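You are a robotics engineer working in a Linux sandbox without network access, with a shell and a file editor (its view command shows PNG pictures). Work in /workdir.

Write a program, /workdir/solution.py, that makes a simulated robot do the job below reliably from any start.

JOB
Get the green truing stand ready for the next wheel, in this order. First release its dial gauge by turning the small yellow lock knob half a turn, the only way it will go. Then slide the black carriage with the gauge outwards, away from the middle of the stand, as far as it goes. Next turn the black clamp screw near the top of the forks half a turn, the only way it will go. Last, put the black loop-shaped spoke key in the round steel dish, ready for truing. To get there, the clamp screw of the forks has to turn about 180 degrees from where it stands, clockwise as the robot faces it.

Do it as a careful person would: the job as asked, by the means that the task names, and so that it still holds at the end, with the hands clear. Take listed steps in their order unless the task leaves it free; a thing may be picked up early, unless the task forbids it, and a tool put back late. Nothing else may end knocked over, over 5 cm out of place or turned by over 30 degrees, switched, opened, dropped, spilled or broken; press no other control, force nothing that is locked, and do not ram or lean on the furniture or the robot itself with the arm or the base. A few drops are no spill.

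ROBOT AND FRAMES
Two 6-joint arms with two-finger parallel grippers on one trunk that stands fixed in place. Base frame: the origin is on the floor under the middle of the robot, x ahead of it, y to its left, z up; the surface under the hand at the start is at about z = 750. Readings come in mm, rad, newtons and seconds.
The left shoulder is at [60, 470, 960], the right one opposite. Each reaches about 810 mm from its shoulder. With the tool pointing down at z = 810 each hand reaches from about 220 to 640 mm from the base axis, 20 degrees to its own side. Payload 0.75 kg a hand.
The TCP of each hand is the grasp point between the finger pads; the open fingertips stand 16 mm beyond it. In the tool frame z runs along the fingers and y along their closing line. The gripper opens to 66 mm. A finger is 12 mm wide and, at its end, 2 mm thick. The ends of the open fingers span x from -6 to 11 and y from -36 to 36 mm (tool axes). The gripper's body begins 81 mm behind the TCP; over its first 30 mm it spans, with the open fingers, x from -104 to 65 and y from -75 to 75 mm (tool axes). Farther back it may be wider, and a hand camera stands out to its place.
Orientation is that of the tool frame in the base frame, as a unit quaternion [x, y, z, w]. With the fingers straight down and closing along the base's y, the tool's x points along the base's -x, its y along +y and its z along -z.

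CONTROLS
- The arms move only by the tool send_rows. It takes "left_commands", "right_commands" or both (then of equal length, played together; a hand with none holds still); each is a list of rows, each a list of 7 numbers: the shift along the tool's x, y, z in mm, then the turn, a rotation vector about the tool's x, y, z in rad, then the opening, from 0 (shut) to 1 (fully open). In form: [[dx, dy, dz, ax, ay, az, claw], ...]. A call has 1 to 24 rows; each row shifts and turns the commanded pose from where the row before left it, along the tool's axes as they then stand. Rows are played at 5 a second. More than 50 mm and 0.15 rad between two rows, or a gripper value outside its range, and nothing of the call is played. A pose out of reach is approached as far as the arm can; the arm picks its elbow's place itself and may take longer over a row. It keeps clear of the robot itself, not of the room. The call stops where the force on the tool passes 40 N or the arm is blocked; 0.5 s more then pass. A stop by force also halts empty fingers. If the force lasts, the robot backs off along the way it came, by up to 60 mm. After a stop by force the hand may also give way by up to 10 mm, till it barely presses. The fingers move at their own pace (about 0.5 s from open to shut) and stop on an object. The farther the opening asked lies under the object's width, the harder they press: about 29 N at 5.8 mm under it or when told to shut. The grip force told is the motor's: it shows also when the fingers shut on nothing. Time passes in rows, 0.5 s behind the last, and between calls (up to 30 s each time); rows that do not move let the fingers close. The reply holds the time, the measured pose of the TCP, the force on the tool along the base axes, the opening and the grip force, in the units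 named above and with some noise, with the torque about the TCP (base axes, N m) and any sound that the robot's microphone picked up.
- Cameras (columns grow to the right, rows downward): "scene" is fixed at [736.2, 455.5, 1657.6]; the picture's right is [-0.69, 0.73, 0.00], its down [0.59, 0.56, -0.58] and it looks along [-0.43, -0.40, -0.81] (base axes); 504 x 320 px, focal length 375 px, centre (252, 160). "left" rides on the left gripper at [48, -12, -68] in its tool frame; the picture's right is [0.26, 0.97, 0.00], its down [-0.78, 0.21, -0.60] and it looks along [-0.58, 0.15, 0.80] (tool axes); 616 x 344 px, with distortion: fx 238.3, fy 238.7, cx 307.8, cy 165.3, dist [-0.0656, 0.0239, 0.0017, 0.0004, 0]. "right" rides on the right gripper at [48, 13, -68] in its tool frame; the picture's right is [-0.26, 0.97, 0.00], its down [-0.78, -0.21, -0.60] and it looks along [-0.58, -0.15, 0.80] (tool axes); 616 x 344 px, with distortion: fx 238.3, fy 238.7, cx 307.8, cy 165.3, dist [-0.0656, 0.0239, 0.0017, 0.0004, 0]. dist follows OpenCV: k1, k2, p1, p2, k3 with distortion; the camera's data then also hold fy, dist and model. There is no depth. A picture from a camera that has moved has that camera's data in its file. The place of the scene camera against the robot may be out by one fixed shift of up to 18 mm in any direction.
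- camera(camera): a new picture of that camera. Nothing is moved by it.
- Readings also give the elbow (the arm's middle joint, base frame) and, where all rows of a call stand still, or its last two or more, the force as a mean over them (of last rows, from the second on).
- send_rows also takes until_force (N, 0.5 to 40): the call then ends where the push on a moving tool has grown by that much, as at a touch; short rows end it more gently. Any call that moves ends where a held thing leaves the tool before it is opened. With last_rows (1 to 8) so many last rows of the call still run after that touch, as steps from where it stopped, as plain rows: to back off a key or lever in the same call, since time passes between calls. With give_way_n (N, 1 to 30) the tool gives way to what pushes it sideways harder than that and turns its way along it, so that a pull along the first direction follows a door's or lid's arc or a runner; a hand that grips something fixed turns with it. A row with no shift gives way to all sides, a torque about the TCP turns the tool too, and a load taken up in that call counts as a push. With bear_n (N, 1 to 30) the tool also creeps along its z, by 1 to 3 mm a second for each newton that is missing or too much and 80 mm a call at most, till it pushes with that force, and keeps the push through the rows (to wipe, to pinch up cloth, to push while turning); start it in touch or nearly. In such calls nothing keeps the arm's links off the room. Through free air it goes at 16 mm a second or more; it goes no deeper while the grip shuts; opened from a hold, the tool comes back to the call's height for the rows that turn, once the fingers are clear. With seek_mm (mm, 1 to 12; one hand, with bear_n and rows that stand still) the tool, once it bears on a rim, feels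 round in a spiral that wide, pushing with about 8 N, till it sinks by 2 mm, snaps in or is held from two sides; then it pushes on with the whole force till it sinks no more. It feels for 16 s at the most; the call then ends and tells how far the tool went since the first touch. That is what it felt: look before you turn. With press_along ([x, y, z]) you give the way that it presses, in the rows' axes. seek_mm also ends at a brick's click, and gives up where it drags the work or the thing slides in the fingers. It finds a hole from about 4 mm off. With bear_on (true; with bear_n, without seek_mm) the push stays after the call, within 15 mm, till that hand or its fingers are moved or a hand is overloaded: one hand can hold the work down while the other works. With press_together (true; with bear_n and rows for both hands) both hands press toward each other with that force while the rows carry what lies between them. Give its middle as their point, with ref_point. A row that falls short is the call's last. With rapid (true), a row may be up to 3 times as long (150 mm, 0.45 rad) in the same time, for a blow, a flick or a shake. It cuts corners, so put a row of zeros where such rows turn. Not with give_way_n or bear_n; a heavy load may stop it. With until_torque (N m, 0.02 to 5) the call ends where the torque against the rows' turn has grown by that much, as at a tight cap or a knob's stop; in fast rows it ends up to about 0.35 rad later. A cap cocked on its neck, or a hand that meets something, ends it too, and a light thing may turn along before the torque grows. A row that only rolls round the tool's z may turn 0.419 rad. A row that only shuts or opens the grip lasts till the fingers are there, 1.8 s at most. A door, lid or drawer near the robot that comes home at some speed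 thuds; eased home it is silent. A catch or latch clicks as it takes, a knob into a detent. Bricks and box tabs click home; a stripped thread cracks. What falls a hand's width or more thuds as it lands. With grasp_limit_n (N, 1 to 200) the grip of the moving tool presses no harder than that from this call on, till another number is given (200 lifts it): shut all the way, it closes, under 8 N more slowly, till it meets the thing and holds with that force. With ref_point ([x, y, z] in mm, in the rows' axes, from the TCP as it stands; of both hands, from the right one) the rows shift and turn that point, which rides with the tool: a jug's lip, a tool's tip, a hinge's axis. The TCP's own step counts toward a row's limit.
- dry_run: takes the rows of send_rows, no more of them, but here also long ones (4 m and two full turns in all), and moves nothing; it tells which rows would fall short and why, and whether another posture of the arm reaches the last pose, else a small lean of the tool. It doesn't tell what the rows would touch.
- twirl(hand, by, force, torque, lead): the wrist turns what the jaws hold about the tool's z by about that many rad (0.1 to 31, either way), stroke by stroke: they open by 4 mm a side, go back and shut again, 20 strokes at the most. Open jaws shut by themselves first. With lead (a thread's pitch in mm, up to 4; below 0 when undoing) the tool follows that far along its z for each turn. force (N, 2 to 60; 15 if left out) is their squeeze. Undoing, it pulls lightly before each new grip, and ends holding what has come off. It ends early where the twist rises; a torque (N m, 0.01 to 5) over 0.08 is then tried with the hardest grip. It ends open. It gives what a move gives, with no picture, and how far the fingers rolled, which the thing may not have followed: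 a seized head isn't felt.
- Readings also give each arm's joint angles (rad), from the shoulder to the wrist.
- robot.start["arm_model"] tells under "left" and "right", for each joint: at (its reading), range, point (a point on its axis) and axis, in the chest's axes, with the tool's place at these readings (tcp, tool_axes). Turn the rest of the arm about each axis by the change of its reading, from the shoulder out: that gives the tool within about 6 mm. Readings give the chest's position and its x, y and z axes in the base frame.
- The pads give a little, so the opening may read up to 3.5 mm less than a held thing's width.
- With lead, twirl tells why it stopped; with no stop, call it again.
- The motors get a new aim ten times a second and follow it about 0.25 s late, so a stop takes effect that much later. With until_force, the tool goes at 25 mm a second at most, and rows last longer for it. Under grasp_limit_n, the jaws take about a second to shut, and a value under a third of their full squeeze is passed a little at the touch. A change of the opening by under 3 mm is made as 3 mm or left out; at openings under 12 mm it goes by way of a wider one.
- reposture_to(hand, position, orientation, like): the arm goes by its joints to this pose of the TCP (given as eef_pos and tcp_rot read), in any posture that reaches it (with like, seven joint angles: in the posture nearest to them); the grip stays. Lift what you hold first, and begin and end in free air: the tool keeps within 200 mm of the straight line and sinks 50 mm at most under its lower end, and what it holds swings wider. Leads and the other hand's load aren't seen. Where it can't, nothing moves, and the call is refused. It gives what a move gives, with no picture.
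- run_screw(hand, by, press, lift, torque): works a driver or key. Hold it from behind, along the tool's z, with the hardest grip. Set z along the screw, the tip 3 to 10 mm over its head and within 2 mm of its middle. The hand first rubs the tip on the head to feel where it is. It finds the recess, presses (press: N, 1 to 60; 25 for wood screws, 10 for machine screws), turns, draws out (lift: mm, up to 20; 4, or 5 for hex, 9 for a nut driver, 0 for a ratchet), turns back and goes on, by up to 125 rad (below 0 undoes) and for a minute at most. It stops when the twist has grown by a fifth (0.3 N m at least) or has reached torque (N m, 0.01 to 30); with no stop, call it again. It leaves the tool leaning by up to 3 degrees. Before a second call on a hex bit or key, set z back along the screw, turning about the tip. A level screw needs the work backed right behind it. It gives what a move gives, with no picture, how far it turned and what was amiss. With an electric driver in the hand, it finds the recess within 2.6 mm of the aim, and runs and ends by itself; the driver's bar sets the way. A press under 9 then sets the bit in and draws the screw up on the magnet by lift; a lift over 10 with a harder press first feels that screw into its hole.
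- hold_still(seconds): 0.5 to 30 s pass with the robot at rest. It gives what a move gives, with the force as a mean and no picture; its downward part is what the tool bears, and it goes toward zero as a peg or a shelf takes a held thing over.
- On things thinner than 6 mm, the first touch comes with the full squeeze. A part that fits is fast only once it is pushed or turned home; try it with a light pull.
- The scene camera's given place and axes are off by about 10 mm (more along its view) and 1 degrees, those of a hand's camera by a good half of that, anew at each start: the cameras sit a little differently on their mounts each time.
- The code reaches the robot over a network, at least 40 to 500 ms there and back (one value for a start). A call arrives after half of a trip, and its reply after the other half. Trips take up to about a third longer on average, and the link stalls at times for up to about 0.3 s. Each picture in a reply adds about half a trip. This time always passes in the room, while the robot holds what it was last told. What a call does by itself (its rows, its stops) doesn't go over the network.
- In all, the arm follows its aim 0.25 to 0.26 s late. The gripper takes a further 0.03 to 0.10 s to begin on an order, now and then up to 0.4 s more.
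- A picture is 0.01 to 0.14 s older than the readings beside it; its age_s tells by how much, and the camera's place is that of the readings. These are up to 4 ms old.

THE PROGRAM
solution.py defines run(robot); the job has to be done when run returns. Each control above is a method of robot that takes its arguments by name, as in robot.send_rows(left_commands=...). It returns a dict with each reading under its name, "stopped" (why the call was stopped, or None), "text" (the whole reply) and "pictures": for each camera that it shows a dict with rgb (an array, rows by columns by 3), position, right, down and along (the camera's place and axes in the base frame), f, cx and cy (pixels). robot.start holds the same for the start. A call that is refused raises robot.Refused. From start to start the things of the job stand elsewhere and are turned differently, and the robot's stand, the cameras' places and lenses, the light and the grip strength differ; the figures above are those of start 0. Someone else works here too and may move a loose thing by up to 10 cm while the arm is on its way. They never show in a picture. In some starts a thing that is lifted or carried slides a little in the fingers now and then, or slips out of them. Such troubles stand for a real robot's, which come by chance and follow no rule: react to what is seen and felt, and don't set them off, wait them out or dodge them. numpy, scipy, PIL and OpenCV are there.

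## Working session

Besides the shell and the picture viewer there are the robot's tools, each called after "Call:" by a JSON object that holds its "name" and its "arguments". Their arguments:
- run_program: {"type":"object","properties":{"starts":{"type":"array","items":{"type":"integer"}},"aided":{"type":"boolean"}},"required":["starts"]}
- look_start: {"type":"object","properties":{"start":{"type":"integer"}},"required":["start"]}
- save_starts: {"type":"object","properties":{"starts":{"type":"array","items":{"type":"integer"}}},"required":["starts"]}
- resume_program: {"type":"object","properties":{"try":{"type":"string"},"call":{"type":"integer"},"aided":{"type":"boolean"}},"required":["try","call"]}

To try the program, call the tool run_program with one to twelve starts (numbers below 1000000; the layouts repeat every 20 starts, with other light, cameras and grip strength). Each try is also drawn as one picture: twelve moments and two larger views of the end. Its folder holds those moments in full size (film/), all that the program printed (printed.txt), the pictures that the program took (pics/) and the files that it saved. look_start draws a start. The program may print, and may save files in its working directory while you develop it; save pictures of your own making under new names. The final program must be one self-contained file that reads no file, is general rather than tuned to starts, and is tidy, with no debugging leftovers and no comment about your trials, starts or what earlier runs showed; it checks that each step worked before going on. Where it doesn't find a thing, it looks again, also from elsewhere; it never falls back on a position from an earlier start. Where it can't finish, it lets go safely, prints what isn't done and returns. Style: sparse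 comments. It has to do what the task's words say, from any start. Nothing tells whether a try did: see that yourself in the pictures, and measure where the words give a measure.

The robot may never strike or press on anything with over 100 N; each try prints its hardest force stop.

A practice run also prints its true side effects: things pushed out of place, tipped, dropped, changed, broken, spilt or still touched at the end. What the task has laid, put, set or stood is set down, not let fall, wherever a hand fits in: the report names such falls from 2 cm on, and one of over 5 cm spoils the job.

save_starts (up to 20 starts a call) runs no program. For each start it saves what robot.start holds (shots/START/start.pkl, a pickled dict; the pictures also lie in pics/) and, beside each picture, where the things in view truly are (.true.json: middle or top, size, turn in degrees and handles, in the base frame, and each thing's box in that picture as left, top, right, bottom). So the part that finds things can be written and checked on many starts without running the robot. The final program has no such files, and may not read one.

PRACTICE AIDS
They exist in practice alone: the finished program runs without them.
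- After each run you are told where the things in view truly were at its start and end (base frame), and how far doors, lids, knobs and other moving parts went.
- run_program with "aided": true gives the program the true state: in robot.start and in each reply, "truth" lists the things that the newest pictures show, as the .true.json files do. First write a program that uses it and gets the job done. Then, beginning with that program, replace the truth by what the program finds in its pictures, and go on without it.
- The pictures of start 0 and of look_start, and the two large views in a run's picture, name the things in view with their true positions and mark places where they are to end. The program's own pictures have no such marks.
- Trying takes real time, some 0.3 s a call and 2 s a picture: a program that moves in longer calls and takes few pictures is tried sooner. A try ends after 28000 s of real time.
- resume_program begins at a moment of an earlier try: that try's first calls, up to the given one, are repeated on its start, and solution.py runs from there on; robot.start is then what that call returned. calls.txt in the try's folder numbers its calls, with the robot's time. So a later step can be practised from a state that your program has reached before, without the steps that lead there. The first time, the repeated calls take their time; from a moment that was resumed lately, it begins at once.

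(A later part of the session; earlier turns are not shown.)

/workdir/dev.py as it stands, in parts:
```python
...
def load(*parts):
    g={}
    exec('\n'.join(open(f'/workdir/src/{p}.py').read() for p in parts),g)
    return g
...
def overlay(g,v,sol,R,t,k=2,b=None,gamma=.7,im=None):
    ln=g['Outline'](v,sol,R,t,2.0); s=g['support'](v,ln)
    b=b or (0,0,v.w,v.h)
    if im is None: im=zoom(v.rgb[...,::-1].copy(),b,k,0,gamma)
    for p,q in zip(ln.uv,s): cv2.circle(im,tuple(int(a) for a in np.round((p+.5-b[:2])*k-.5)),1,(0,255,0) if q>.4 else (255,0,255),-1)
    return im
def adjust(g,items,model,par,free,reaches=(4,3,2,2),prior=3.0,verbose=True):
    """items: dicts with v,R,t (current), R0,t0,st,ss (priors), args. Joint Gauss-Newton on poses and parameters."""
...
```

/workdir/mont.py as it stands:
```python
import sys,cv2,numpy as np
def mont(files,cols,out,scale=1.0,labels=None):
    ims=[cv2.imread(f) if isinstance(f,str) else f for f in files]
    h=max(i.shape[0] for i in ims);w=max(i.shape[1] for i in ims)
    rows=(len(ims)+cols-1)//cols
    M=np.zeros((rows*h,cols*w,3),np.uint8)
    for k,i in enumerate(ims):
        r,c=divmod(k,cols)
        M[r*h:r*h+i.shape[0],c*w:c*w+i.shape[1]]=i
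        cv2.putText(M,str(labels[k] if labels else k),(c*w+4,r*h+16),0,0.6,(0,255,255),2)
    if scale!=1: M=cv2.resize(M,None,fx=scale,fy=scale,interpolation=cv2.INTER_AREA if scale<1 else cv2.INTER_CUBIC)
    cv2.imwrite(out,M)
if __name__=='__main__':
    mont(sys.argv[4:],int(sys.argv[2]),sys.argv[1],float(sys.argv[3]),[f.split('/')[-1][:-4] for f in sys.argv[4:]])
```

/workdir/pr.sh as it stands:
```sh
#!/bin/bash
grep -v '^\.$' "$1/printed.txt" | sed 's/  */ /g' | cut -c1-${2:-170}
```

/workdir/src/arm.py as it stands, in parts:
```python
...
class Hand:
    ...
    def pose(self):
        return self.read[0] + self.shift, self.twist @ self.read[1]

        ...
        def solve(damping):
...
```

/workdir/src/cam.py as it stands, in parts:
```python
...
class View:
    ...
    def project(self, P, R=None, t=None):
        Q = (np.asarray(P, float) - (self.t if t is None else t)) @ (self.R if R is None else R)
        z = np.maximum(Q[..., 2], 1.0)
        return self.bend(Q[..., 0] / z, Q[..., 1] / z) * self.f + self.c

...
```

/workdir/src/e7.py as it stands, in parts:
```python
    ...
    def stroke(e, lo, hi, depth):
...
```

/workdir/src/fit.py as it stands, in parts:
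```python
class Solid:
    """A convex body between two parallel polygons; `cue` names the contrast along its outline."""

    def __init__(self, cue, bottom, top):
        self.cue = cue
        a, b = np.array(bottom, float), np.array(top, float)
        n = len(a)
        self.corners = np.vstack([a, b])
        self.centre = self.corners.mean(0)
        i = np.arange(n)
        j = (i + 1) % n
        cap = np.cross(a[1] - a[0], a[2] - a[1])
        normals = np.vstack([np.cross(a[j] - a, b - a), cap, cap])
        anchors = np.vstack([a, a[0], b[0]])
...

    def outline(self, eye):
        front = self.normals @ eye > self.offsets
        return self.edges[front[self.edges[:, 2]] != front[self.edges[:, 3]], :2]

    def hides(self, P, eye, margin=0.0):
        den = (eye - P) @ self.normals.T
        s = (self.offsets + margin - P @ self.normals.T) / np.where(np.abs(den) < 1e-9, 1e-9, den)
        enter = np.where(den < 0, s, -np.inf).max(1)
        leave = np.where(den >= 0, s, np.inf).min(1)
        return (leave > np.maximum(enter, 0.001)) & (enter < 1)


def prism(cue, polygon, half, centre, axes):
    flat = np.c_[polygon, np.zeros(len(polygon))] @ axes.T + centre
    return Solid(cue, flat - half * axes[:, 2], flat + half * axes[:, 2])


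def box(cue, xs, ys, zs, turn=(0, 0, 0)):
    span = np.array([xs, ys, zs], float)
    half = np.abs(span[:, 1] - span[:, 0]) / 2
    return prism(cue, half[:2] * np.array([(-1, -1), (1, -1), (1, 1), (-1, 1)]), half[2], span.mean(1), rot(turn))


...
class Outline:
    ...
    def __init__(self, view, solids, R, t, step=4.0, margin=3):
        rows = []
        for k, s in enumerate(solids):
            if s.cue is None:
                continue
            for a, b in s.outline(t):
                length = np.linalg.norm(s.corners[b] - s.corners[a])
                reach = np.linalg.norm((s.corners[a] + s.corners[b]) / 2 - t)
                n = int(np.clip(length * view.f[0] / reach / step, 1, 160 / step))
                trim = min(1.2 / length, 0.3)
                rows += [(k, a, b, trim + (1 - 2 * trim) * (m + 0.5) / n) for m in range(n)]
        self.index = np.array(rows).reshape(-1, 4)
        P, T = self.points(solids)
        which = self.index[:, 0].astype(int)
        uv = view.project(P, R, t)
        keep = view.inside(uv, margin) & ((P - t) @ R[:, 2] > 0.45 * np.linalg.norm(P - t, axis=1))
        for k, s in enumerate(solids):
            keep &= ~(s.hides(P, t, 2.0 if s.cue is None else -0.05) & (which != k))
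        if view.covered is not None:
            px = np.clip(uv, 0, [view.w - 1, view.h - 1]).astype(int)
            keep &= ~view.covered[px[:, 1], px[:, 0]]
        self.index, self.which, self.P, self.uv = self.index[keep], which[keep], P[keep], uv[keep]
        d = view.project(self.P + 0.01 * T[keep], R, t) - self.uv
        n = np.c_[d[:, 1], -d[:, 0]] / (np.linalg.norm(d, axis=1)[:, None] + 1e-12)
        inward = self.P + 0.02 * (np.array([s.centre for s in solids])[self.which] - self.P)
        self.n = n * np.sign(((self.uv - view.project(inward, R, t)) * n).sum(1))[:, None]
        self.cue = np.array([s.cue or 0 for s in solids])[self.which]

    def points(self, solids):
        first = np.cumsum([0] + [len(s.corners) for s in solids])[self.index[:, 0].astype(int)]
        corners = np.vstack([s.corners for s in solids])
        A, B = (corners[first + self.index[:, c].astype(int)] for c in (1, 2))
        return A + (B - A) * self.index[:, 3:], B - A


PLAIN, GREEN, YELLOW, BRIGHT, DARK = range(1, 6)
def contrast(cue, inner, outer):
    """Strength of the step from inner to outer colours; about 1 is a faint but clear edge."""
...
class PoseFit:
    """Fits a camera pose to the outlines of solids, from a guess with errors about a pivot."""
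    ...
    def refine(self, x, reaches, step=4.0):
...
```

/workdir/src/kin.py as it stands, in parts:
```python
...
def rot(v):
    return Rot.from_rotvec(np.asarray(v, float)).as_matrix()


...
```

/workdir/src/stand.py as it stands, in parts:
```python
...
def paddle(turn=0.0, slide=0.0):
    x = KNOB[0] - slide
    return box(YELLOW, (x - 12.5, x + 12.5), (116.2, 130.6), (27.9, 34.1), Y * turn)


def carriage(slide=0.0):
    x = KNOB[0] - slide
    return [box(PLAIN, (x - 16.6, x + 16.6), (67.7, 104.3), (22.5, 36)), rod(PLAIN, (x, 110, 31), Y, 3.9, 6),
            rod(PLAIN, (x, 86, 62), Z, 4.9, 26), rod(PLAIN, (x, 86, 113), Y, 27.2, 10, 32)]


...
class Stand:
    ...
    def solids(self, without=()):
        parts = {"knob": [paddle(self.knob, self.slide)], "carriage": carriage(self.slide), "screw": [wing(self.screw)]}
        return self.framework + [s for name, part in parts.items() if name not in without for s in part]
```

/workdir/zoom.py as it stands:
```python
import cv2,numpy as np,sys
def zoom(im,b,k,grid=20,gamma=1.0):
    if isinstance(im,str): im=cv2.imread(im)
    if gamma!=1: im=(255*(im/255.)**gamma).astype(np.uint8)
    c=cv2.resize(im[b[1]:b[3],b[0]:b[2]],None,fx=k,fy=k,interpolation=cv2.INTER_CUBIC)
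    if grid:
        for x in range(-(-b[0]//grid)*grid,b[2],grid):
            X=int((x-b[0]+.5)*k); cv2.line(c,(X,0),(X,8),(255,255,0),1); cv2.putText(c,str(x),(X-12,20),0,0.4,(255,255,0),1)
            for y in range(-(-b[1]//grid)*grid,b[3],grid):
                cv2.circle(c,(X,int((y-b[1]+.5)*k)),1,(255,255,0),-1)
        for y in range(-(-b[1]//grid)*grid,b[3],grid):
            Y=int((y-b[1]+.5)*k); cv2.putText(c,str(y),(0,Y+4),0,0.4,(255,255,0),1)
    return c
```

Call:
{"name": "run_program", "arguments": {"starts": [10], "aided": true}}

```text
start 10: the program ran to its end; ended at 286 s after 200 calls; force stops 0; side effects: none; picture: runs/009_start10/film.png
truly, at the start (base frame, mm): lock knob of the gauge middle [481.0, 108.0, 781.0], turned to 180.0 degrees (shut 0.0, open 180.0); gauge carriage middle [481.0, 73.0, 837.0], slid to 0.0 (shut 0.0, open 40.0); clamp screw of the forks middle [445.0, -50.0, 940.0], turned to 0.0 degrees (shut 0.0, open 1080.0); spoke key middle [361.0, 324.0, 754.0], turned -161.0 degrees; steel parts dish middle [564.0, 271.0, 771.0], turned 160.0 degrees; moving fork middle [487.0, -50.0, 954.0], slid to 0.0 (shut 0.0, open 7.0); gauge needle middle [481.0, 82.0, 867.0], turned to -0.0 degrees (shut -5.0, open 600.0); gauge plunger middle [533.0, 71.0, 863.0], slid to -0.0 (shut 0.0, open 8.0); truing stand middle [550.0, -15.0, 879.0], turned -180.0 degrees
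truly, at the end (base frame, mm): lock knob of the gauge middle [481.0, 108.0, 781.0], turned to 0.0 degrees (shut 0.0, open 180.0); gauge carriage middle [481.0, 73.0, 837.0], slid to 0.0 (shut 0.0, open 40.0); clamp screw of the forks middle [445.0, -50.0, 940.0], turned to 0.0 degrees (shut 0.0, open 1080.0); spoke key middle [361.0, 324.0, 754.0], turned -161.0 degrees; steel parts dish middle [564.0, 271.0, 771.0], turned 160.0 degrees; gauge plunger middle [533.0, 72.0, 863.0], slid to -0.0 (shut 0.0, open 8.0); truing stand middle [550.0, -15.0, 879.0], turned 180.0 degrees; moving fork middle [487.0, -50.0, 954.0], slid to 0.0 (shut 0.0, open 7.0); cardboard scrap middle [810.0, 35.0, 752.0], turned -30.0 degrees
truly, parts that move: lock knob of the gauge turns from 0 (shut) to 180 (open) degrees: 180 at the start, -0 to 180 on the way, 0 at the end; gauge carriage slides from 0 (shut) to 40 (open) mm: 0 at the start, 0 to 0.9 on the way, 0 at the end; clamp screw of the forks turns from 0 (shut) to 1080 (open) degrees: 0 at the start, 0 to 0 on the way, 0 at the end; moving fork slides from 0 (shut) to 7 (open) mm: 0 at the start, 0 to 0 on the way, 0 at the end; gauge needle turns from -5 (shut) to 600 (open) degrees: -0 at the start, -0 to -0 on the way, -0 at the end; gauge plunger slides from 0 (shut) to 8 (open) mm: -0 at the start, -0 to -0 on the way, -0 at the end
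4 knob 180.0 slide 0.4
  roll sc 0.69 C [-1.8  0.1 -0. ] roll -53.3 lag [ 8.1 -3.5 16.6] F [-17.7  10.4  -2.1] M -1.42 shift [ 0.4 -7.1  0. ] w 15.6 knob 180.0 slide -0.0
  roll sc 0.70 C [-0.8  0.  -0. ] roll -48.2 lag [ 8.1 -3.  16.9] F [-17.    8.3  -2.4] M -1.66 shift [ 0.7 -6.3 -0.4] w 18.0 knob 180.0 slide -0.0
  roll sc 0.70 C [-0.2 -0.  -0.1] roll -45.4 lag [ 5.7 -1.1  6.9] F [-22.3  13.9   8. ] M -1.64 shift [ 1.1 -5.6 -0.4] w 19.2 knob 180.0 slide -0.0
  roll sc 0.67 C [ 1.5 -0.1 -1.2] roll -39.4 lag [ 5.6 -3.  17.3] F [-5.9  1.1 -4.2] M -0.70 shift [ 1.1 -4.7 -2. ] w 21.2 knob 180.0 slide -0.0
open sc 0.70 C [ 2.7  0.1 -0.5] roll -39.3 lag [ 1.2 -1.6  6.4] F [-3.8  3.2  0.2] M 0.03 shift [ 1.4 -4.8 -1.6] w 33.2 knob 180.0 slide 0.0
up sc 0.73 C [-37.   20.6  43.6] roll -34.6 lag [-2.1 -1.4 11.3] F [ 11.  -11.   -9.3] M -0.06 shift [ 1.5 -3.9 -2.5] w 33.2 knob 180.0 slide 0.0
.
.
.
.
.
.
.
.
.
.
.
.
.
.
.
.
.
.
.
.
.
.
.
.
.
.
.
.
.
.
.
.
.
.
.
.
.
.
.
.
.
.
.
.
.
.
.
.
.
.
.
.
.
.
.
.
.
.
.
.
.
.
.
.
.
.
.
.
.
.
.
.
.
.
.
.
.
.
.
.
.
.
.
.
.
.
.
.
.
.
.
.
.
.
.
.
.
.
.
.
.
.
.
.
.
.
.
.
.
.
.
.
.
.
.
.
.
.
.
.
.
.
.
.
.
.
.
.
.
.
.
.
.
.
.
.
.
.
.
.
.
.
.
.
.
.
.
.
.
.
.
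.
.
.
.
.
.
.
.
.
.
.
.
.
.
.
.
.
.
.
.
.
.
.
.
.
.
.
.
.
.
.
.
.
.
.
.
.
.
.
.
.
.
.
.
.
.
.
.
.
.
.
.
.
.
.
.
.
.
.
.
.
.
.
.
.
.
.
.
.
.
.
.
.
.
.
.
.
.
.
.
.
.
.
.
.
.
.
.
.
.
.
.
.
.
.
.
.
.
.
.
.
.
.
.
.
.
.
.
.
.
.
.
.
.
.
.
.
.
.
.
.
.
.
.
.
.
.
.
.
.
.
.
.
.
.
.
.
.
.
.
.
.
.
.
.
.
.
.
.
.
.
.
.
.
.
.
.
.
.
.
.
.
.
.
.
.
.
.
.
.
.
.
.
.
.
.
.
.
.
.
.
.
.
.
.
.
.
.
.
.
.
.
.
.
.
.
.
.
.
.
.
.
.
.
.
.
.
.
.
.
.
.
.
.
.
.
.
.
.
.
.
.
.
.
.
.
.
.
.
.
.
.
.
.
.
.
.
.
.
.
.
.
.
.
.
.
.
.
.
.
.
.
.
.
.
.
.
.
.
.
.
.
.
.
.
.
.
.
.
.
.
.
.
.
.
.
.
.
.
.
.
.
.
.
.
.
.
.
.
.
.
.
.
.
.
.
.
.
.
.
.
.
.
.
.
.
.
.
.
.
.
.
.
.
.
.
.
.
.
.
.
.
.
.
.
.
.
.
.
.
.
.
.
.
.
.
.
.
.
.
.
.
.
.
.
.
.
.
.
.
.
.
.
.
.
.
.
.
.
.
.
.
.
.
.
.
.
.
.
.
.
.
.
.
.
.
.
.
.
.
.
.
.
.
.
.
.
.
.
.
.
.
.
.
.
.
.
.
.
.
.
.
.
.
.
.
.
.
.
.
.
.
.
.
.
.
.
.
.
.
.
.
.
.
.
.
.
.
.
.
.
.
.
.
.
.
.
.
.
.
.
.
.
.
.
.
.
.
.
.
.
.
.
.
.
.
.
.
.
.
.
.
.
.
.
.
.
.
.
.
.
.
.
.
.
.
.
.
.
.
.
.
.
.
.
.
.
.
.
.
.
.
.
.
.
.
.
.
.
.
.
.
.
.
.
.
.
.
.
.
.
.
.
.
.
.
.
.
.
.
.
.
.
.
.
.
.
.
.
.
.
.
.
.
.
.
.
.
.
.
.
.
.
.
.
.
.
.
.
.
.
.
.
.
.
.
.
.
.
.
.
.
.
.
.
.
.
.
.
.
.
.
.
.
.
.
.
.
.
.
.
.
.
.
.
.
.
.
.
.
.
.
.
.
.
.
.
.
.
.
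.
.
.
.
.
.
.
.
.
.
.
.
.
.
.
.
.
.
.
.
.
.
.
.
.
.
.
.
.
.
.
.
.
.
.
.
.
.
.
.
.
.
.
.
.
.
.
.
.
```

```bash
cd /workdir && ./pr.sh runs/009_start10 | sed 's/lag \[[^]]*\]//' | awk 'NR>2' | grep -v -E "^(hover|near)" | tail -42
```

```text
 roll sc 0.67 C [ 0.6 0.2 -0.4] roll 5.3  F [-19.5 8. 5.9] M -0.48 shift [-2.1 -2. -4.8] w 24.0 knob 24.5 slide -0.0
 roll sc 0.66 C [ 0.6 0. -0.4] roll 12.1  F [-20.4 9.6 5.8] M -0.48 shift [-2.2 -1.9 -5.1] w 24.0 knob 31.2 slide -0.0
 roll sc 0.69 C [ 0.5 0.1 -0.4] roll 18.4  F [-21.8 10.6 6.1] M -0.46 shift [-2.5 -1.5 -5.2] w 24.0 knob 37.5 slide -0.0
open sc 0.71 C [ 1.1 -0.2 -0.2] roll 18.5  F [-20.4 10.4 4.6] M -0.24 shift [-2.3 -1.8 -5.2] w 33.2 knob 37.6 slide -0.0
in sc 0.67 C [ 0.7 -1.1 -0.3] roll -15.2  F [-7.1 6.4 4.3] M 0.12 shift [-2.5 -4.5 -4.6] w 33.2 knob 37.6 slide -0.0
shut sc 0.67 C [ 0.1 -1. -0.5] roll -14.9  F [-5.4 4.3 6. ] M 0.04 shift [-2.8 -3.9 -4.2] w 5.6 knob 75.6 slide -0.0
 roll sc 0.65 C [ 0.3 -1.1 -0.6] roll -9.0  F [-18.2 8.1 6.4] M -0.39 shift [-2.6 -3.3 -4.6] w 5.6 knob 80.7 slide -0.0
 roll sc 0.63 C [ 0.5 -1.3 -0.6] roll -2.1  F [-17.9 8.6 5.8] M -0.40 shift [-2.3 -2.7 -4.9] w 5.6 knob 87.6 slide -0.0
 roll sc 0.67 C [ 0.7 -1.3 -0.6] roll 5.0  F [-19.5 10.4 5.7] M -0.39 shift [-2.3 -2.2 -5. ] w 5.6 knob 94.6 slide -0.0
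 roll sc 0.64 C [-0.6 -0.7 -0.3] roll 11.4  F [-19.1 8.6 5.2] M -0.49 shift [-3.4 -1.3 -5.1] w 5.6 knob 101.3 slide -0.0
 roll sc 0.69 C [ 0.9 -1.1 -0.6] roll 19.1  F [-24. 11.3 8.7] M -0.49 shift [-1.9 -1.4 -5.3] w 5.6 knob 108.6 slide -0.0
open sc 0.70 C [ 1. -2.1 -0.5] roll 19.1  F [-7.9 4.2 5.4] M 0.12 shift [-2.2 -2.1 -5.5] w 32.8 knob 108.8 slide 0.0
in sc 0.66 C [0.3 0.6 1.1] roll -57.8  F [ 6.7 -4.5 5. ] M 0.18 shift [ 1.1 -7.4 -0.1] w 32.0 knob 108.8 slide 0.0
shut sc 0.65 C [-0.8 0.8 0.2] roll -57.7  F [ 3.8 -3.3 5.8] M 0.20 shift [ 1.2 -7.8 0.2] w 24.4 knob 109.0 slide 0.2
 roll sc 0.65 C [-0.5 0.7 0.2] roll -52.8  F [-9.2 4.7 -6.3] M -0.44 shift [ 1.2 -7. -0.2] w 24.4 knob 113.6 slide -0.0
 roll sc 0.68 C [-0.5 0.8 0.4] roll -47.7  F [-11.5 5.2 -2.2] M -0.38 shift [ 1.2 -6.2 -0.4] w 24.4 knob 118.5 slide -0.0
 roll sc 0.68 C [-0.4 0.8 0.4] roll -43.2  F [-10.1 3.8 -3.5] M -0.38 shift [ 1.1 -5.5 -1.3] w 24.4 knob 122.6 slide -0.0
 roll sc 0.67 C [-0.3 0.7 0.4] roll -40.2  F [-14.1 8.1 4.9] M -0.32 shift [ 1. -5.1 -1.5] w 24.4 knob 124.7 slide -0.0
open sc 0.67 C [-1.2 1.4 -0.8] roll -39.9  F [-3.8 2. 0.6] M -0.13 shift [ 1.4 -4.8 -1.6] w 33.2 knob 124.7 slide 0.0
in sc 0.65 C [0.6 0.7 1.1] roll -57.7  F [ 9.8 -12.1 0.4] M 0.03 shift [ 1.4 -7. 0.4] w 32.0 knob 124.6 slide 0.5
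shut sc 0.63 C [-0.6 1.8 -0. ] roll -57.4  F [ 9.2 -9.3 0.7] M -0.05 shift [ 1.5 -6.8 0.5] w 24.0 knob 124.7 slide 0.9
 roll sc 0.65 C [-0.2 1.3 -0.1] roll -52.8  F [-11.1 4.7 -4.4] M -0.44 shift [ 1.2 -6.8 -0.2] w 24.0 knob 128.8 slide -0.0
 roll sc 0.67 C [ 0. 1.3 -0.1] roll -47.8  F [-12.5 4.4 -2.3] M -0.42 shift [ 1.2 -6.1 -0.6] w 24.0 knob 132.5 slide -0.0
 roll sc 0.67 C [-0. 1.2 0.1] roll -43.0  F [-8.6 2.4 -4.3] M -0.38 shift [ 1.4 -5.4 -0.9] w 24.0 knob 137.0 slide -0.0
 roll sc 0.68 C [ 0.1 1.2 -0.2] roll -40.2  F [-12.2 7.5 4.2] M -0.33 shift [ 1. -5. -1.4] w 24.0 knob 139.7 slide -0.0
open sc 0.68 C [ 0.2 1.4 -0.1] roll -40.1  F [ 1.9 -1.4 1.3] M 0.06 shift [ 1.1 -5.2 -1.4] w 32.8 knob 139.8 slide -0.0
in sc 0.65 C [0.7 0.7 1.2] roll -58.0  F [ 5.2 -6.2 5.8] M 0.27 shift [ 1.6 -6.6 0.4] w 32.4 knob 139.7 slide 0.7
shut sc 0.64 C [-0.3 0.8 -0.2] roll -57.8  F [ 1.2 -1.3 4.7] M -0.11 shift [ 1.3 -7.2 0. ] w 24.0 knob 140.8 slide 0.6
 roll sc 0.64 C [-0.1 0.4 -0.2] roll -52.8  F [-12.8 7.2 -3.2] M -0.46 shift [ 1. -7.1 -0.3] w 24.0 knob 145.7 slide -0.0
 roll sc 0.66 C [-0.1 0.3 -0. ] roll -47.9  F [-13.1 6.6 -2.1] M -0.42 shift [ 0.7 -6.5 -0.5] w 24.0 knob 150.5 slide -0.0
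 roll sc 0.67 C [ 0. 0.5 -0. ] roll -43.3  F [-7.9 2.6 -4.4] M -0.41 shift [ 1.2 -5.5 -1. ] w 24.4 knob 154.8 slide -0.0
 roll sc 0.65 C [ 0.1 0.2 -0. ] roll -40.4  F [-12.9 5.4 7.4] M -0.14 shift [ 1.1 -5. -1.1] w 24.4 knob 157.3 slide -0.0
open sc 0.67 C [ 0.9 -0.4 0.6] roll -40.7  F [ 2.4 -2.5 0.4] M 0.04 shift [ 1.3 -5.1 -1.4] w 33.2 knob 157.4 slide -0.0
in sc 0.66 C [0.6 0.2 1. ] roll -57.8  F [ 7.8 -9.1 0.9] M -0.45 shift [ 1. -7.1 0.2] w 32.0 knob 157.2 slide 0.3
shut sc 0.67 C [-1.5 0.4 -0.2] roll -57.6  F [ 4.1 -2.5 2.4] M -0.53 shift [ 0.9 -7.2 0.5] w 14.4 knob 180.0 slide 0.4
 roll sc 0.69 C [-1.8 0.1 -0. ] roll -53.3  F [-17.7 10.4 -2.1] M -1.42 shift [ 0.4 -7.1 0. ] w 15.6 knob 180.0 slide -0.0
 roll sc 0.70 C [-0.8 0. -0. ] roll -48.2  F [-17. 8.3 -2.4] M -1.66 shift [ 0.7 -6.3 -0.4] w 18.0 knob 180.0 slide -0.0
 roll sc 0.70 C [-0.2 -0. -0.1] roll -45.4  F [-22.3 13.9 8. ] M -1.64 shift [ 1.1 -5.6 -0.4] w 19.2 knob 180.0 slide -0.0
 roll sc 0.67 C [ 1.5 -0.1 -1.2] roll -39.4  F [-5.9 1.1 -4.2] M -0.70 shift [ 1.1 -4.7 -2. ] w 21.2 knob 180.0 slide -0.0
open sc 0.70 C [ 2.7 0.1 -0.5] roll -39.3  F [-3.8 3.2 0.2] M 0.03 shift [ 1.4 -4.8 -1.6] w 33.2 knob 180.0 slide 0.0
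up sc 0.73 C [-37. 20.6 43.6] roll -34.6  F [ 11. -11. -9.3] M -0.06 shift [ 1.5 -3.9 -2.5] w 33.2 knob 180.0 slide 0.0
```

```bash
cd /workdir
cat > t7.py <<'EOF'
from dev import *
LOG=pickle.load(open('runs/009_start10/log.pkl','rb'))
sel=[l for l in LOG if l[0] in('hover','shut','open')]
ims=[zoom(l[1][...,::-1].copy(),(200,10,440,190),1.3,0) for l in sel]
mont(ims[:18],6,'v/m.png',0.8,['%s %.0f'%(l[0],l[8]) for l in sel])
EOF
python t7.py
```

```text
(no output)
```

View /workdir/v/m.png

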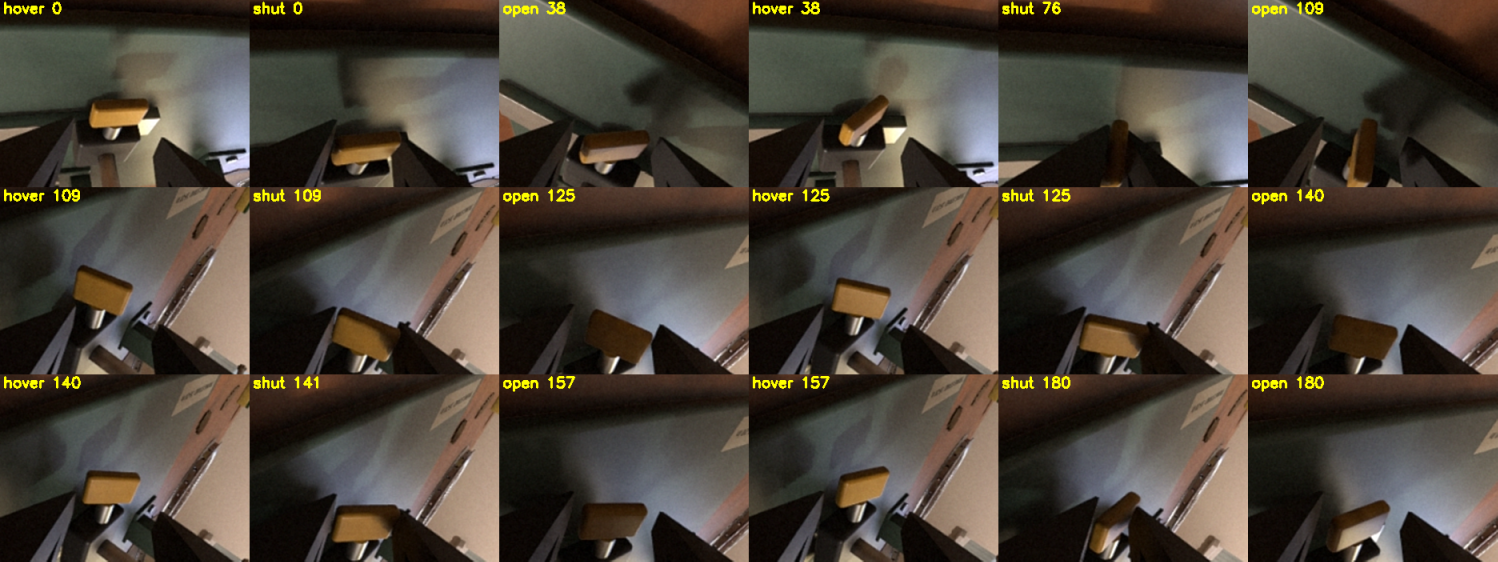

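```bash
cd /workdir && cat >> src/fit.py <<'EOF'


def best_setting(view, shape, settings, play=1.0):
    """The setting of a moving part whose outline fits a located view best, and how well it does."""
    def score(setting):
        fit = PoseFit(view, shape(setting), view.R, view.t, view.t, 0.01, play)
        return fit.score(fit.refine(np.zeros(6), (4, 2), 2.0))

    step = settings[1] - settings[0]
    coarse = max(settings, key=score)
    fine = coarse + step * np.linspace(-1.2, 1.2, 9)
    scores = np.array([score(s) for s in fine])
    weight = np.exp((scores - scores.max()) / 0.02)
    return weight @ fine / weight.sum(), scores.max()
EOF
cat > t8.py <<'EOF'
from dev import *
import time
g=load('kin','cam','fit','hand','stand')
def mk(l):
    tag,rgb,R,t,f,c,dist,cov,k,sl=l
    v=g['View'](dict(rgb=rgb,position=t,right=R[:,0],down=R[:,1],along=R[:,2],f=f[0],fy=f[1],cx=c[0],cy=c[1],dist=dist)); v.covered=cov
    return v
if __name__=='__main__':
  for f in sys.argv[1:]:
    LOG=pickle.load(open(f+'/log.pkl','rb')); out=[]
    t0=time.time()
    for l in LOG:
        if l[0] not in('hover','near','in','shut','open','up'): continue
        v=mk(l)
        a,s=g['best_setting'](v,lambda a:[g['paddle'](a)],np.radians(np.arange(0,180,6)))
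        out.append('%s %.0f:%+.1f(%.2f)'%(l[0],l[8],(np.degrees(a)-l[8]+90)%180-90,s))
    print(f,(time.time()-t0)/len(out),'; '.join(out))
EOF
python t8.py runs/009_start10
```

```text
runs/009_start10 0.12071543355141917 hover 0:-0.4(0.56); near 0:-0.3(0.52); in 0:-0.4(0.52); shut 0:-0.8(0.57); open 38:+0.1(0.50); hover 38:-0.3(0.54); near 38:-0.0(0.51); in 38:-0.4(0.46); shut 76:-8.6(0.36); open 109:+1.9(0.47); hover 109:+0.1(0.46); near 109:+1.5(0.42); in 109:-1.1(0.49); shut 109:+0.8(0.41); open 125:-0.8(0.44); hover 125:+0.4(0.46); near 125:-0.4(0.50); in 125:-0.3(0.47); shut 125:+0.0(0.48); open 140:-2.5(0.43); hover 140:+7.3(0.42); near 140:+2.4(0.37); in 140:-1.1(0.44); shut 141:-0.9(0.50); open 157:-1.2(0.30); hover 157:+7.1(0.38); near 157:+11.0(0.37); in 157:+0.0(0.39); shut 180:-2.1(0.41); open 180:+0.3(0.34); up 180:+2.9(0.51)
```

```bash
cd /workdir && cat > t9.py <<'EOF'
from t8 import *
LOG=pickle.load(open('runs/009_start10/log.pkl','rb'))
ims=[];lab=[]
for l in LOG:
    if (l[0],round(l[8])) in [('near',157),('hover',140),('open',157),('hover',109),('near',0),('near',38)]:
        v=mk(l); c=v.project(g['KNOB']).astype(int)
        ims.append(overlay(g,v,[g['paddle'](np.radians(l[8]))]+g['carriage'](0),v.R,v.t,4,(c[0]-55,c[1]-40,c[0]+55,c[1]+50))); lab.append('%s %.0f'%(l[0],l[8]))
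mont(ims,3,'v/m.png',1,lab)
EOF
python t9.py
```

```text
(no output)
```

View /workdir/v/m.png

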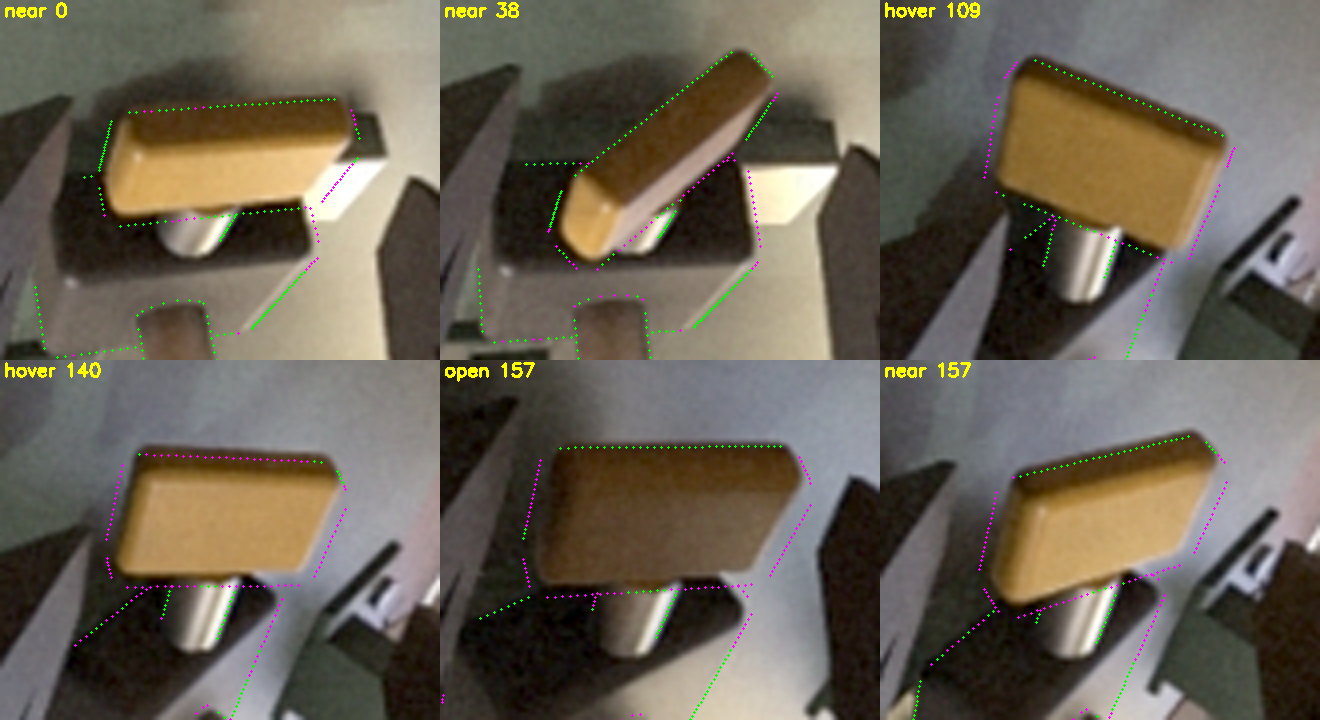

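```bash
cd /workdir && python - <<'EOF'
s=open('src/fit.py').read()
s=s.replace('''    """A convex body between two parallel polygons; `cue` names the contrast along its outline."""

    def __init__(self, cue, bottom, top):
        self.cue = cue
''','''    """A convex body between two parallel polygons, grown by a radius; `cue` names its outline's contrast."""

    def __init__(self, cue, bottom, top, radius=0.0):
        self.cue, self.radius = cue, radius
''')
s=s.replace("s = (self.offsets + margin - P","s = (self.offsets + 0.7 * self.radius + margin - P")
s=s.replace('''def prism(cue, polygon, half, centre, axes):''','''def prism(cue, polygon, half, centre, axes, radius=0.0):''')
s=s.replace("flat + half * axes[:, 2])","flat + half * axes[:, 2], radius)")
s=s.replace('''def box(cue, xs, ys, zs, turn=(0, 0, 0)):''','''def box(cue, xs, ys, zs, turn=(0, 0, 0), radius=0.0):''')
s=s.replace('''    half = np.abs(span[:, 1] - span[:, 0]) / 2
    return prism(cue, half[:2] * np.array([(-1, -1), (1, -1), (1, 1), (-1, 1)]), half[2], span.mean(1), rot(turn))''','''    half = np.abs(span[:, 1] - span[:, 0]) / 2 - radius
    square = np.array([(-1, -1), (1, -1), (1, 1), (-1, 1)])
    return prism(cue, half[:2] * square, half[2], span.mean(1), rot(turn), radius)''')
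s=s.replace('''        self.index = np.array(rows).reshape(-1, 4)
''','''        self.index, self.eye = np.array(rows).reshape(-1, 4), t
''')
s=s.replace('''        first = np.cumsum([0] + [len(s.corners) for s in solids])[self.index[:, 0].astype(int)]
''','''        which = self.index[:, 0].astype(int)
        first = np.cumsum([0] + [len(s.corners) for s in solids])[which]
''')
s=s.replace('''        return A + (B - A) * self.index[:, 3:], B - A
''','''        out = np.cross(B - A, A - self.eye)
        out *= np.sign((out * (A - np.array([s.centre for s in solids])[which])).sum(1))[:, None]
        out *= (np.array([s.radius for s in solids])[which] / (np.linalg.norm(out, axis=1) + 1e-9))[:, None]
        return A + (B - A) * self.index[:, 3:] + out, B - A
''')
s=s.replace("trim = min(1.2 / length, 0.3)","trim = min(max(1.2 - s.radius, 0) / length, 0.3)")
open('src/fit.py','w').write(s)
EOF
cat > cal2.py <<'EOF'
from t8 import *
box,rod,Y,Z=g['box'],g['rod'],g['Y'],g['Z']
FW=g['framework']()
def model(p,k=0,sl=0):
    x=p['kx']-sl
    return FW+[box(g['YELLOW'],(x-p['ph'],x+p['ph']),(p['py0'],p['py1']),(p['kz']-p['pt'],p['kz']+p['pt']),Y*k,p['pr']),
      box(1,(x-p['bh'],x+p['bh']),(p['by0'],p['by1']),(p['bz0'],p['bz1']),radius=p['br']),rod(1,(x,110,p['kz']),Y,p['sr'],6),
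      rod(1,(x,p['gy'],62),Z,p['str'],26),rod(1,(x,p['gy'],p['gz']),Y,p['gr'],p['gh'],32)]
par=dict(kx=-69,kz=31,ph=12,pt=3,py0=116.5,py1=130.5,pr=1.5,bh=16.6,by0=67.7,by1=104.3,bz0=22.5,bz1=36,br=1.5,sr=3.9,gy=86,str=4.9,gz=113,gr=27.2,gh=10)
items=[]
for f in sys.argv[1:]:
    LOG=pickle.load(open(f+'/log.pkl','rb'))
    for l in LOG:
        if l[0] in('hover','near','open','up'):
            v=mk(l); items.append(dict(v=v,R=v.R,t=v.t,R0=v.R,t0=v.t,st=1,ss=2,args=dict(k=np.radians(l[8]),sl=l[9])))
print(len(items))
for r in range(2): adjust(g,items,model,par,[k for k in par if k not in('kx','kz')],(3,2,2))
print([np.round(np.mean([i['t']-i['t0'] for i in items],0),2)])
ims=[]
for it in items[::4][:6]:
    v=it['v']; c=v.project(g['KNOB']).astype(int); c[1]=max(c[1],40)
    ims.append(overlay(g,v,model(par,**it['args']),it['R'],it['t'],3,(c[0]-75,c[1]-40,c[0]+75,c[1]+90)))
mont(ims,3,'v/m.png',1)
EOF
python cal2.py runs/009_start10
```

```text
19
ph=11.89(0.20) pt=3.46(0.19) py0=116.01(0.45) py1=131.16(0.40) pr=1.65(0.88) bh=16.57(0.28) by0=67.00(0.46) by1=103.66(0.36) bz0=21.01(0.34) bz1=36.21(0.24) br=2.16(1.05) sr=3.78(0.08) gy=85.19(0.18) str=4.85(0.05) gz=113.05(0.31) gr=26.89(0.21) gh=8.33(0.92)
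ph=11.89(0.19) pt=3.42(0.18) py0=116.12(0.43) py1=131.03(0.37) pr=1.37(0.84) bh=16.62(0.29) by0=66.90(0.46) by1=103.68(0.36) bz0=20.93(0.35) bz1=36.24(0.24) br=2.39(1.07) sr=3.78(0.08) gy=85.18(0.18) str=4.85(0.05) gz=112.95(0.31) gr=26.85(0.22) gh=8.01(0.88)
[array([-0.46, -0.46, -0.21])]
```

View /workdir/v/m.png

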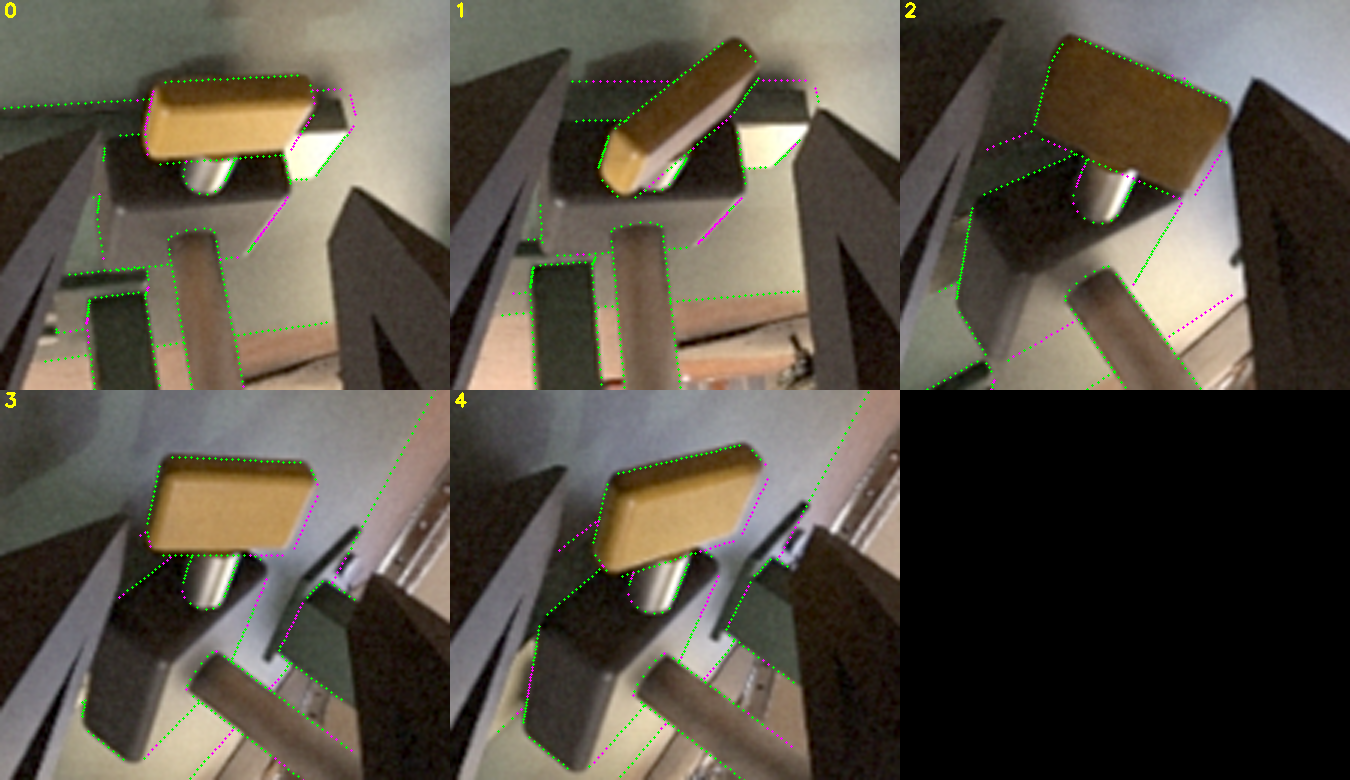

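```bash
cd /workdir && python - <<'EOF'
s=open('src/stand.py').read()
s=s.replace("return box(YELLOW, (x - 12.5, x + 12.5), (116.2, 130.6), (27.9, 34.1), Y * turn)","return box(YELLOW, (x - 11.9, x + 11.9), (116.1, 131), (27.6, 34.4), Y * turn, 1.5)")
s=s.replace('''box(PLAIN, (x - 16.6, x + 16.6), (67.7, 104.3), (22.5, 36)), rod(PLAIN, (x, 110, 31), Y, 3.9, 6),
            rod(PLAIN, (x, 86, 62), Z, 4.9, 26), rod(PLAIN, (x, 86, 113), Y, 27.2, 10, 32)]''','''box(PLAIN, (x - 16.6, x + 16.6), (67, 103.8), (21, 36.2), radius=2.2),
            rod(PLAIN, (x, 110, 31), Y, 3.8, 6), rod(PLAIN, (x, 85.3, 62), Z, 4.9, 26),
            rod(PLAIN, (x, 85.3, 113), Y, 26.9, 8.5, 32)]''')
open('src/stand.py','w').write(s)
EOF
python t8.py runs/009_start10
```

```text
runs/009_start10 0.09779507114041236 hover 0:+0.2(0.51); near 0:+0.4(0.54); in 0:+0.3(0.54); shut 0:-0.6(0.53); open 38:-0.6(0.53); hover 38:-1.7(0.54); near 38:-1.5(0.52); in 38:-1.3(0.52); shut 76:-8.1(0.28); open 109:+1.9(0.50); hover 109:+0.0(0.53); near 109:+0.3(0.54); in 109:+0.5(0.50); shut 109:+0.8(0.47); open 125:-1.0(0.45); hover 125:+1.8(0.52); near 125:+0.5(0.53); in 125:+0.7(0.51); shut 125:+0.2(0.47); open 140:-0.6(0.46); hover 140:+7.8(0.46); near 140:+9.2(0.46); in 140:+0.1(0.51); shut 141:-0.5(0.51); open 157:-0.1(0.40); hover 157:+5.3(0.51); near 157:+4.5(0.51); in 157:+2.2(0.47); shut 180:-1.8(0.40); open 180:+2.5(0.43); up 180:-1.1(0.48)
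```

```bash
cd /workdir && cat > t10.py <<'EOF'
from t8 import *
LOG=pickle.load(open('runs/009_start10/log.pkl','rb'))
S=g['Stand']([0,0,0],0)
ims=[]
for l in LOG:
    if (l[0],round(l[8])) in [('near',140),('hover',157)]:
        v=mk(l)
        v.R,v.t,sc=g['PoseFit'](v,S.solids(('knob',)),v.R,v.t,g['KNOB'],1,3).solve()
        print(sc,v.t-l[3])
        for d in range(-9,13,3):
            fit=g['PoseFit'](v,[g['paddle'](np.radians(l[8]+d))],v.R,v.t,v.t,.01,1.0); x=fit.refine(np.zeros(6),(4,2),2.0)
            print(d,'%.2f'%fit.score(x),x[3:])
            c=v.project(g['KNOB']).astype(int)
            if d in(0,9): ims.append(overlay(g,v,fit.solids,*fit.pose(x),5,(c[0]-45,c[1]-35,c[0]+45,c[1]+35)))
mont(ims,4,'v/m.png',.8)
EOF
python t10.py
```

```text
0.6893786247607854 [-0.28 -0.41 -0.4 ]
-9 0.28 [-0.2   0.   -0.47]
-6 0.34 [-0.27 -0.14 -0.42]
-3 0.41 [-0.32 -0.28 -0.34]
0 0.45 [-0.31 -0.34 -0.25]
3 0.42 [-0.34 -0.17  0.04]
6 0.41 [-0.15 -0.08  0.42]
9 0.44 [-0.26  0.12  0.31]
12 0.44 [ 0.14 -0.04  0.11]
0.7263653365709369 [-0.18 -0.49 -0.45]
-9 0.27 [-0.45 -0.08 -0.57]
-6 0.32 [-0.4  -0.14 -0.41]
-3 0.38 [-0.33 -0.26 -0.22]
0 0.42 [-0.23 -0.26 -0.03]
3 0.44 [-0.16 -0.16  0.3 ]
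6 0.50 [-0.09 -0.13  0.58]
9 0.41 [ 0.2  -0.18  0.26]
12 0.31 [-0.11 -0.09 -0.07]
```

View /workdir/v/m.png

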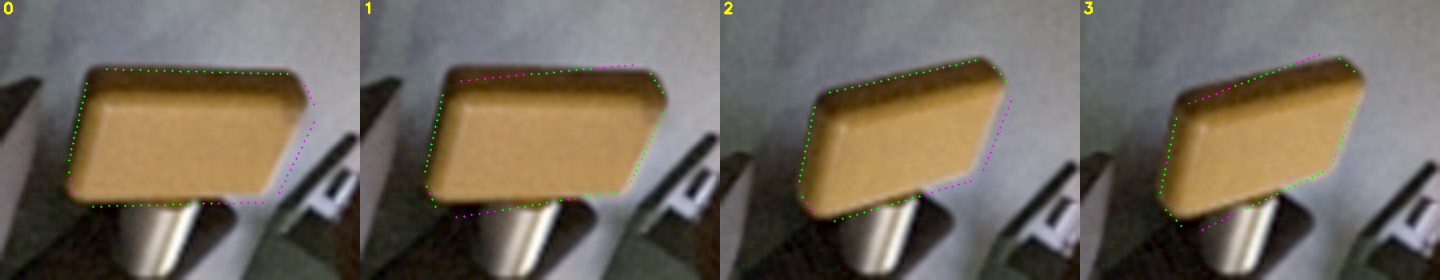

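```bash
cd /workdir && python - <<'EOF'
s=open('src/fit.py').read()
s=s.replace('''    def outline(self, eye):''','''    def across(self, axis):
        """Drops the edges that run along an axis, as they tell little of a turn about it or a slide along it."""
        run = self.corners[self.edges[:, 0]] - self.corners[self.edges[:, 1]]
        self.edges = self.edges[np.abs(run @ axis) < 0.9 * np.linalg.norm(run, axis=1)]
        return self

    def outline(self, eye):''')
open('src/fit.py','w').write(s)
EOF
sed -i "s/\[g\['paddle'\](a)\]/[g['paddle'](a).across(g['Y'])]/" t8.py; python t8.py runs/009_start10
```

```text
runs/009_start10 0.08944366055150185 hover 0:-0.8(0.47); near 0:-0.2(0.49); in 0:-0.3(0.54); shut 0:-0.6(0.53); open 38:-0.2(0.50); hover 38:-1.3(0.41); near 38:-0.9(0.40); in 38:-1.5(0.46); shut 76:+8.6(0.12); open 109:+1.8(0.50); hover 109:+0.8(0.48); near 109:+0.6(0.47); in 109:+0.6(0.47); shut 109:+0.6(0.49); open 125:-0.7(0.46); hover 125:+1.1(0.48); near 125:+0.8(0.52); in 125:+0.5(0.52); shut 125:+0.2(0.49); open 140:-0.4(0.47); hover 140:+1.3(0.44); near 140:+0.5(0.48); in 140:-0.4(0.51); shut 141:-0.5(0.51); open 157:-0.8(0.48); hover 157:+1.7(0.45); near 157:+0.8(0.47); in 157:-0.6(0.50); shut 180:-1.9(0.40); open 180:-0.5(0.44); up 180:-0.9(0.39)
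```

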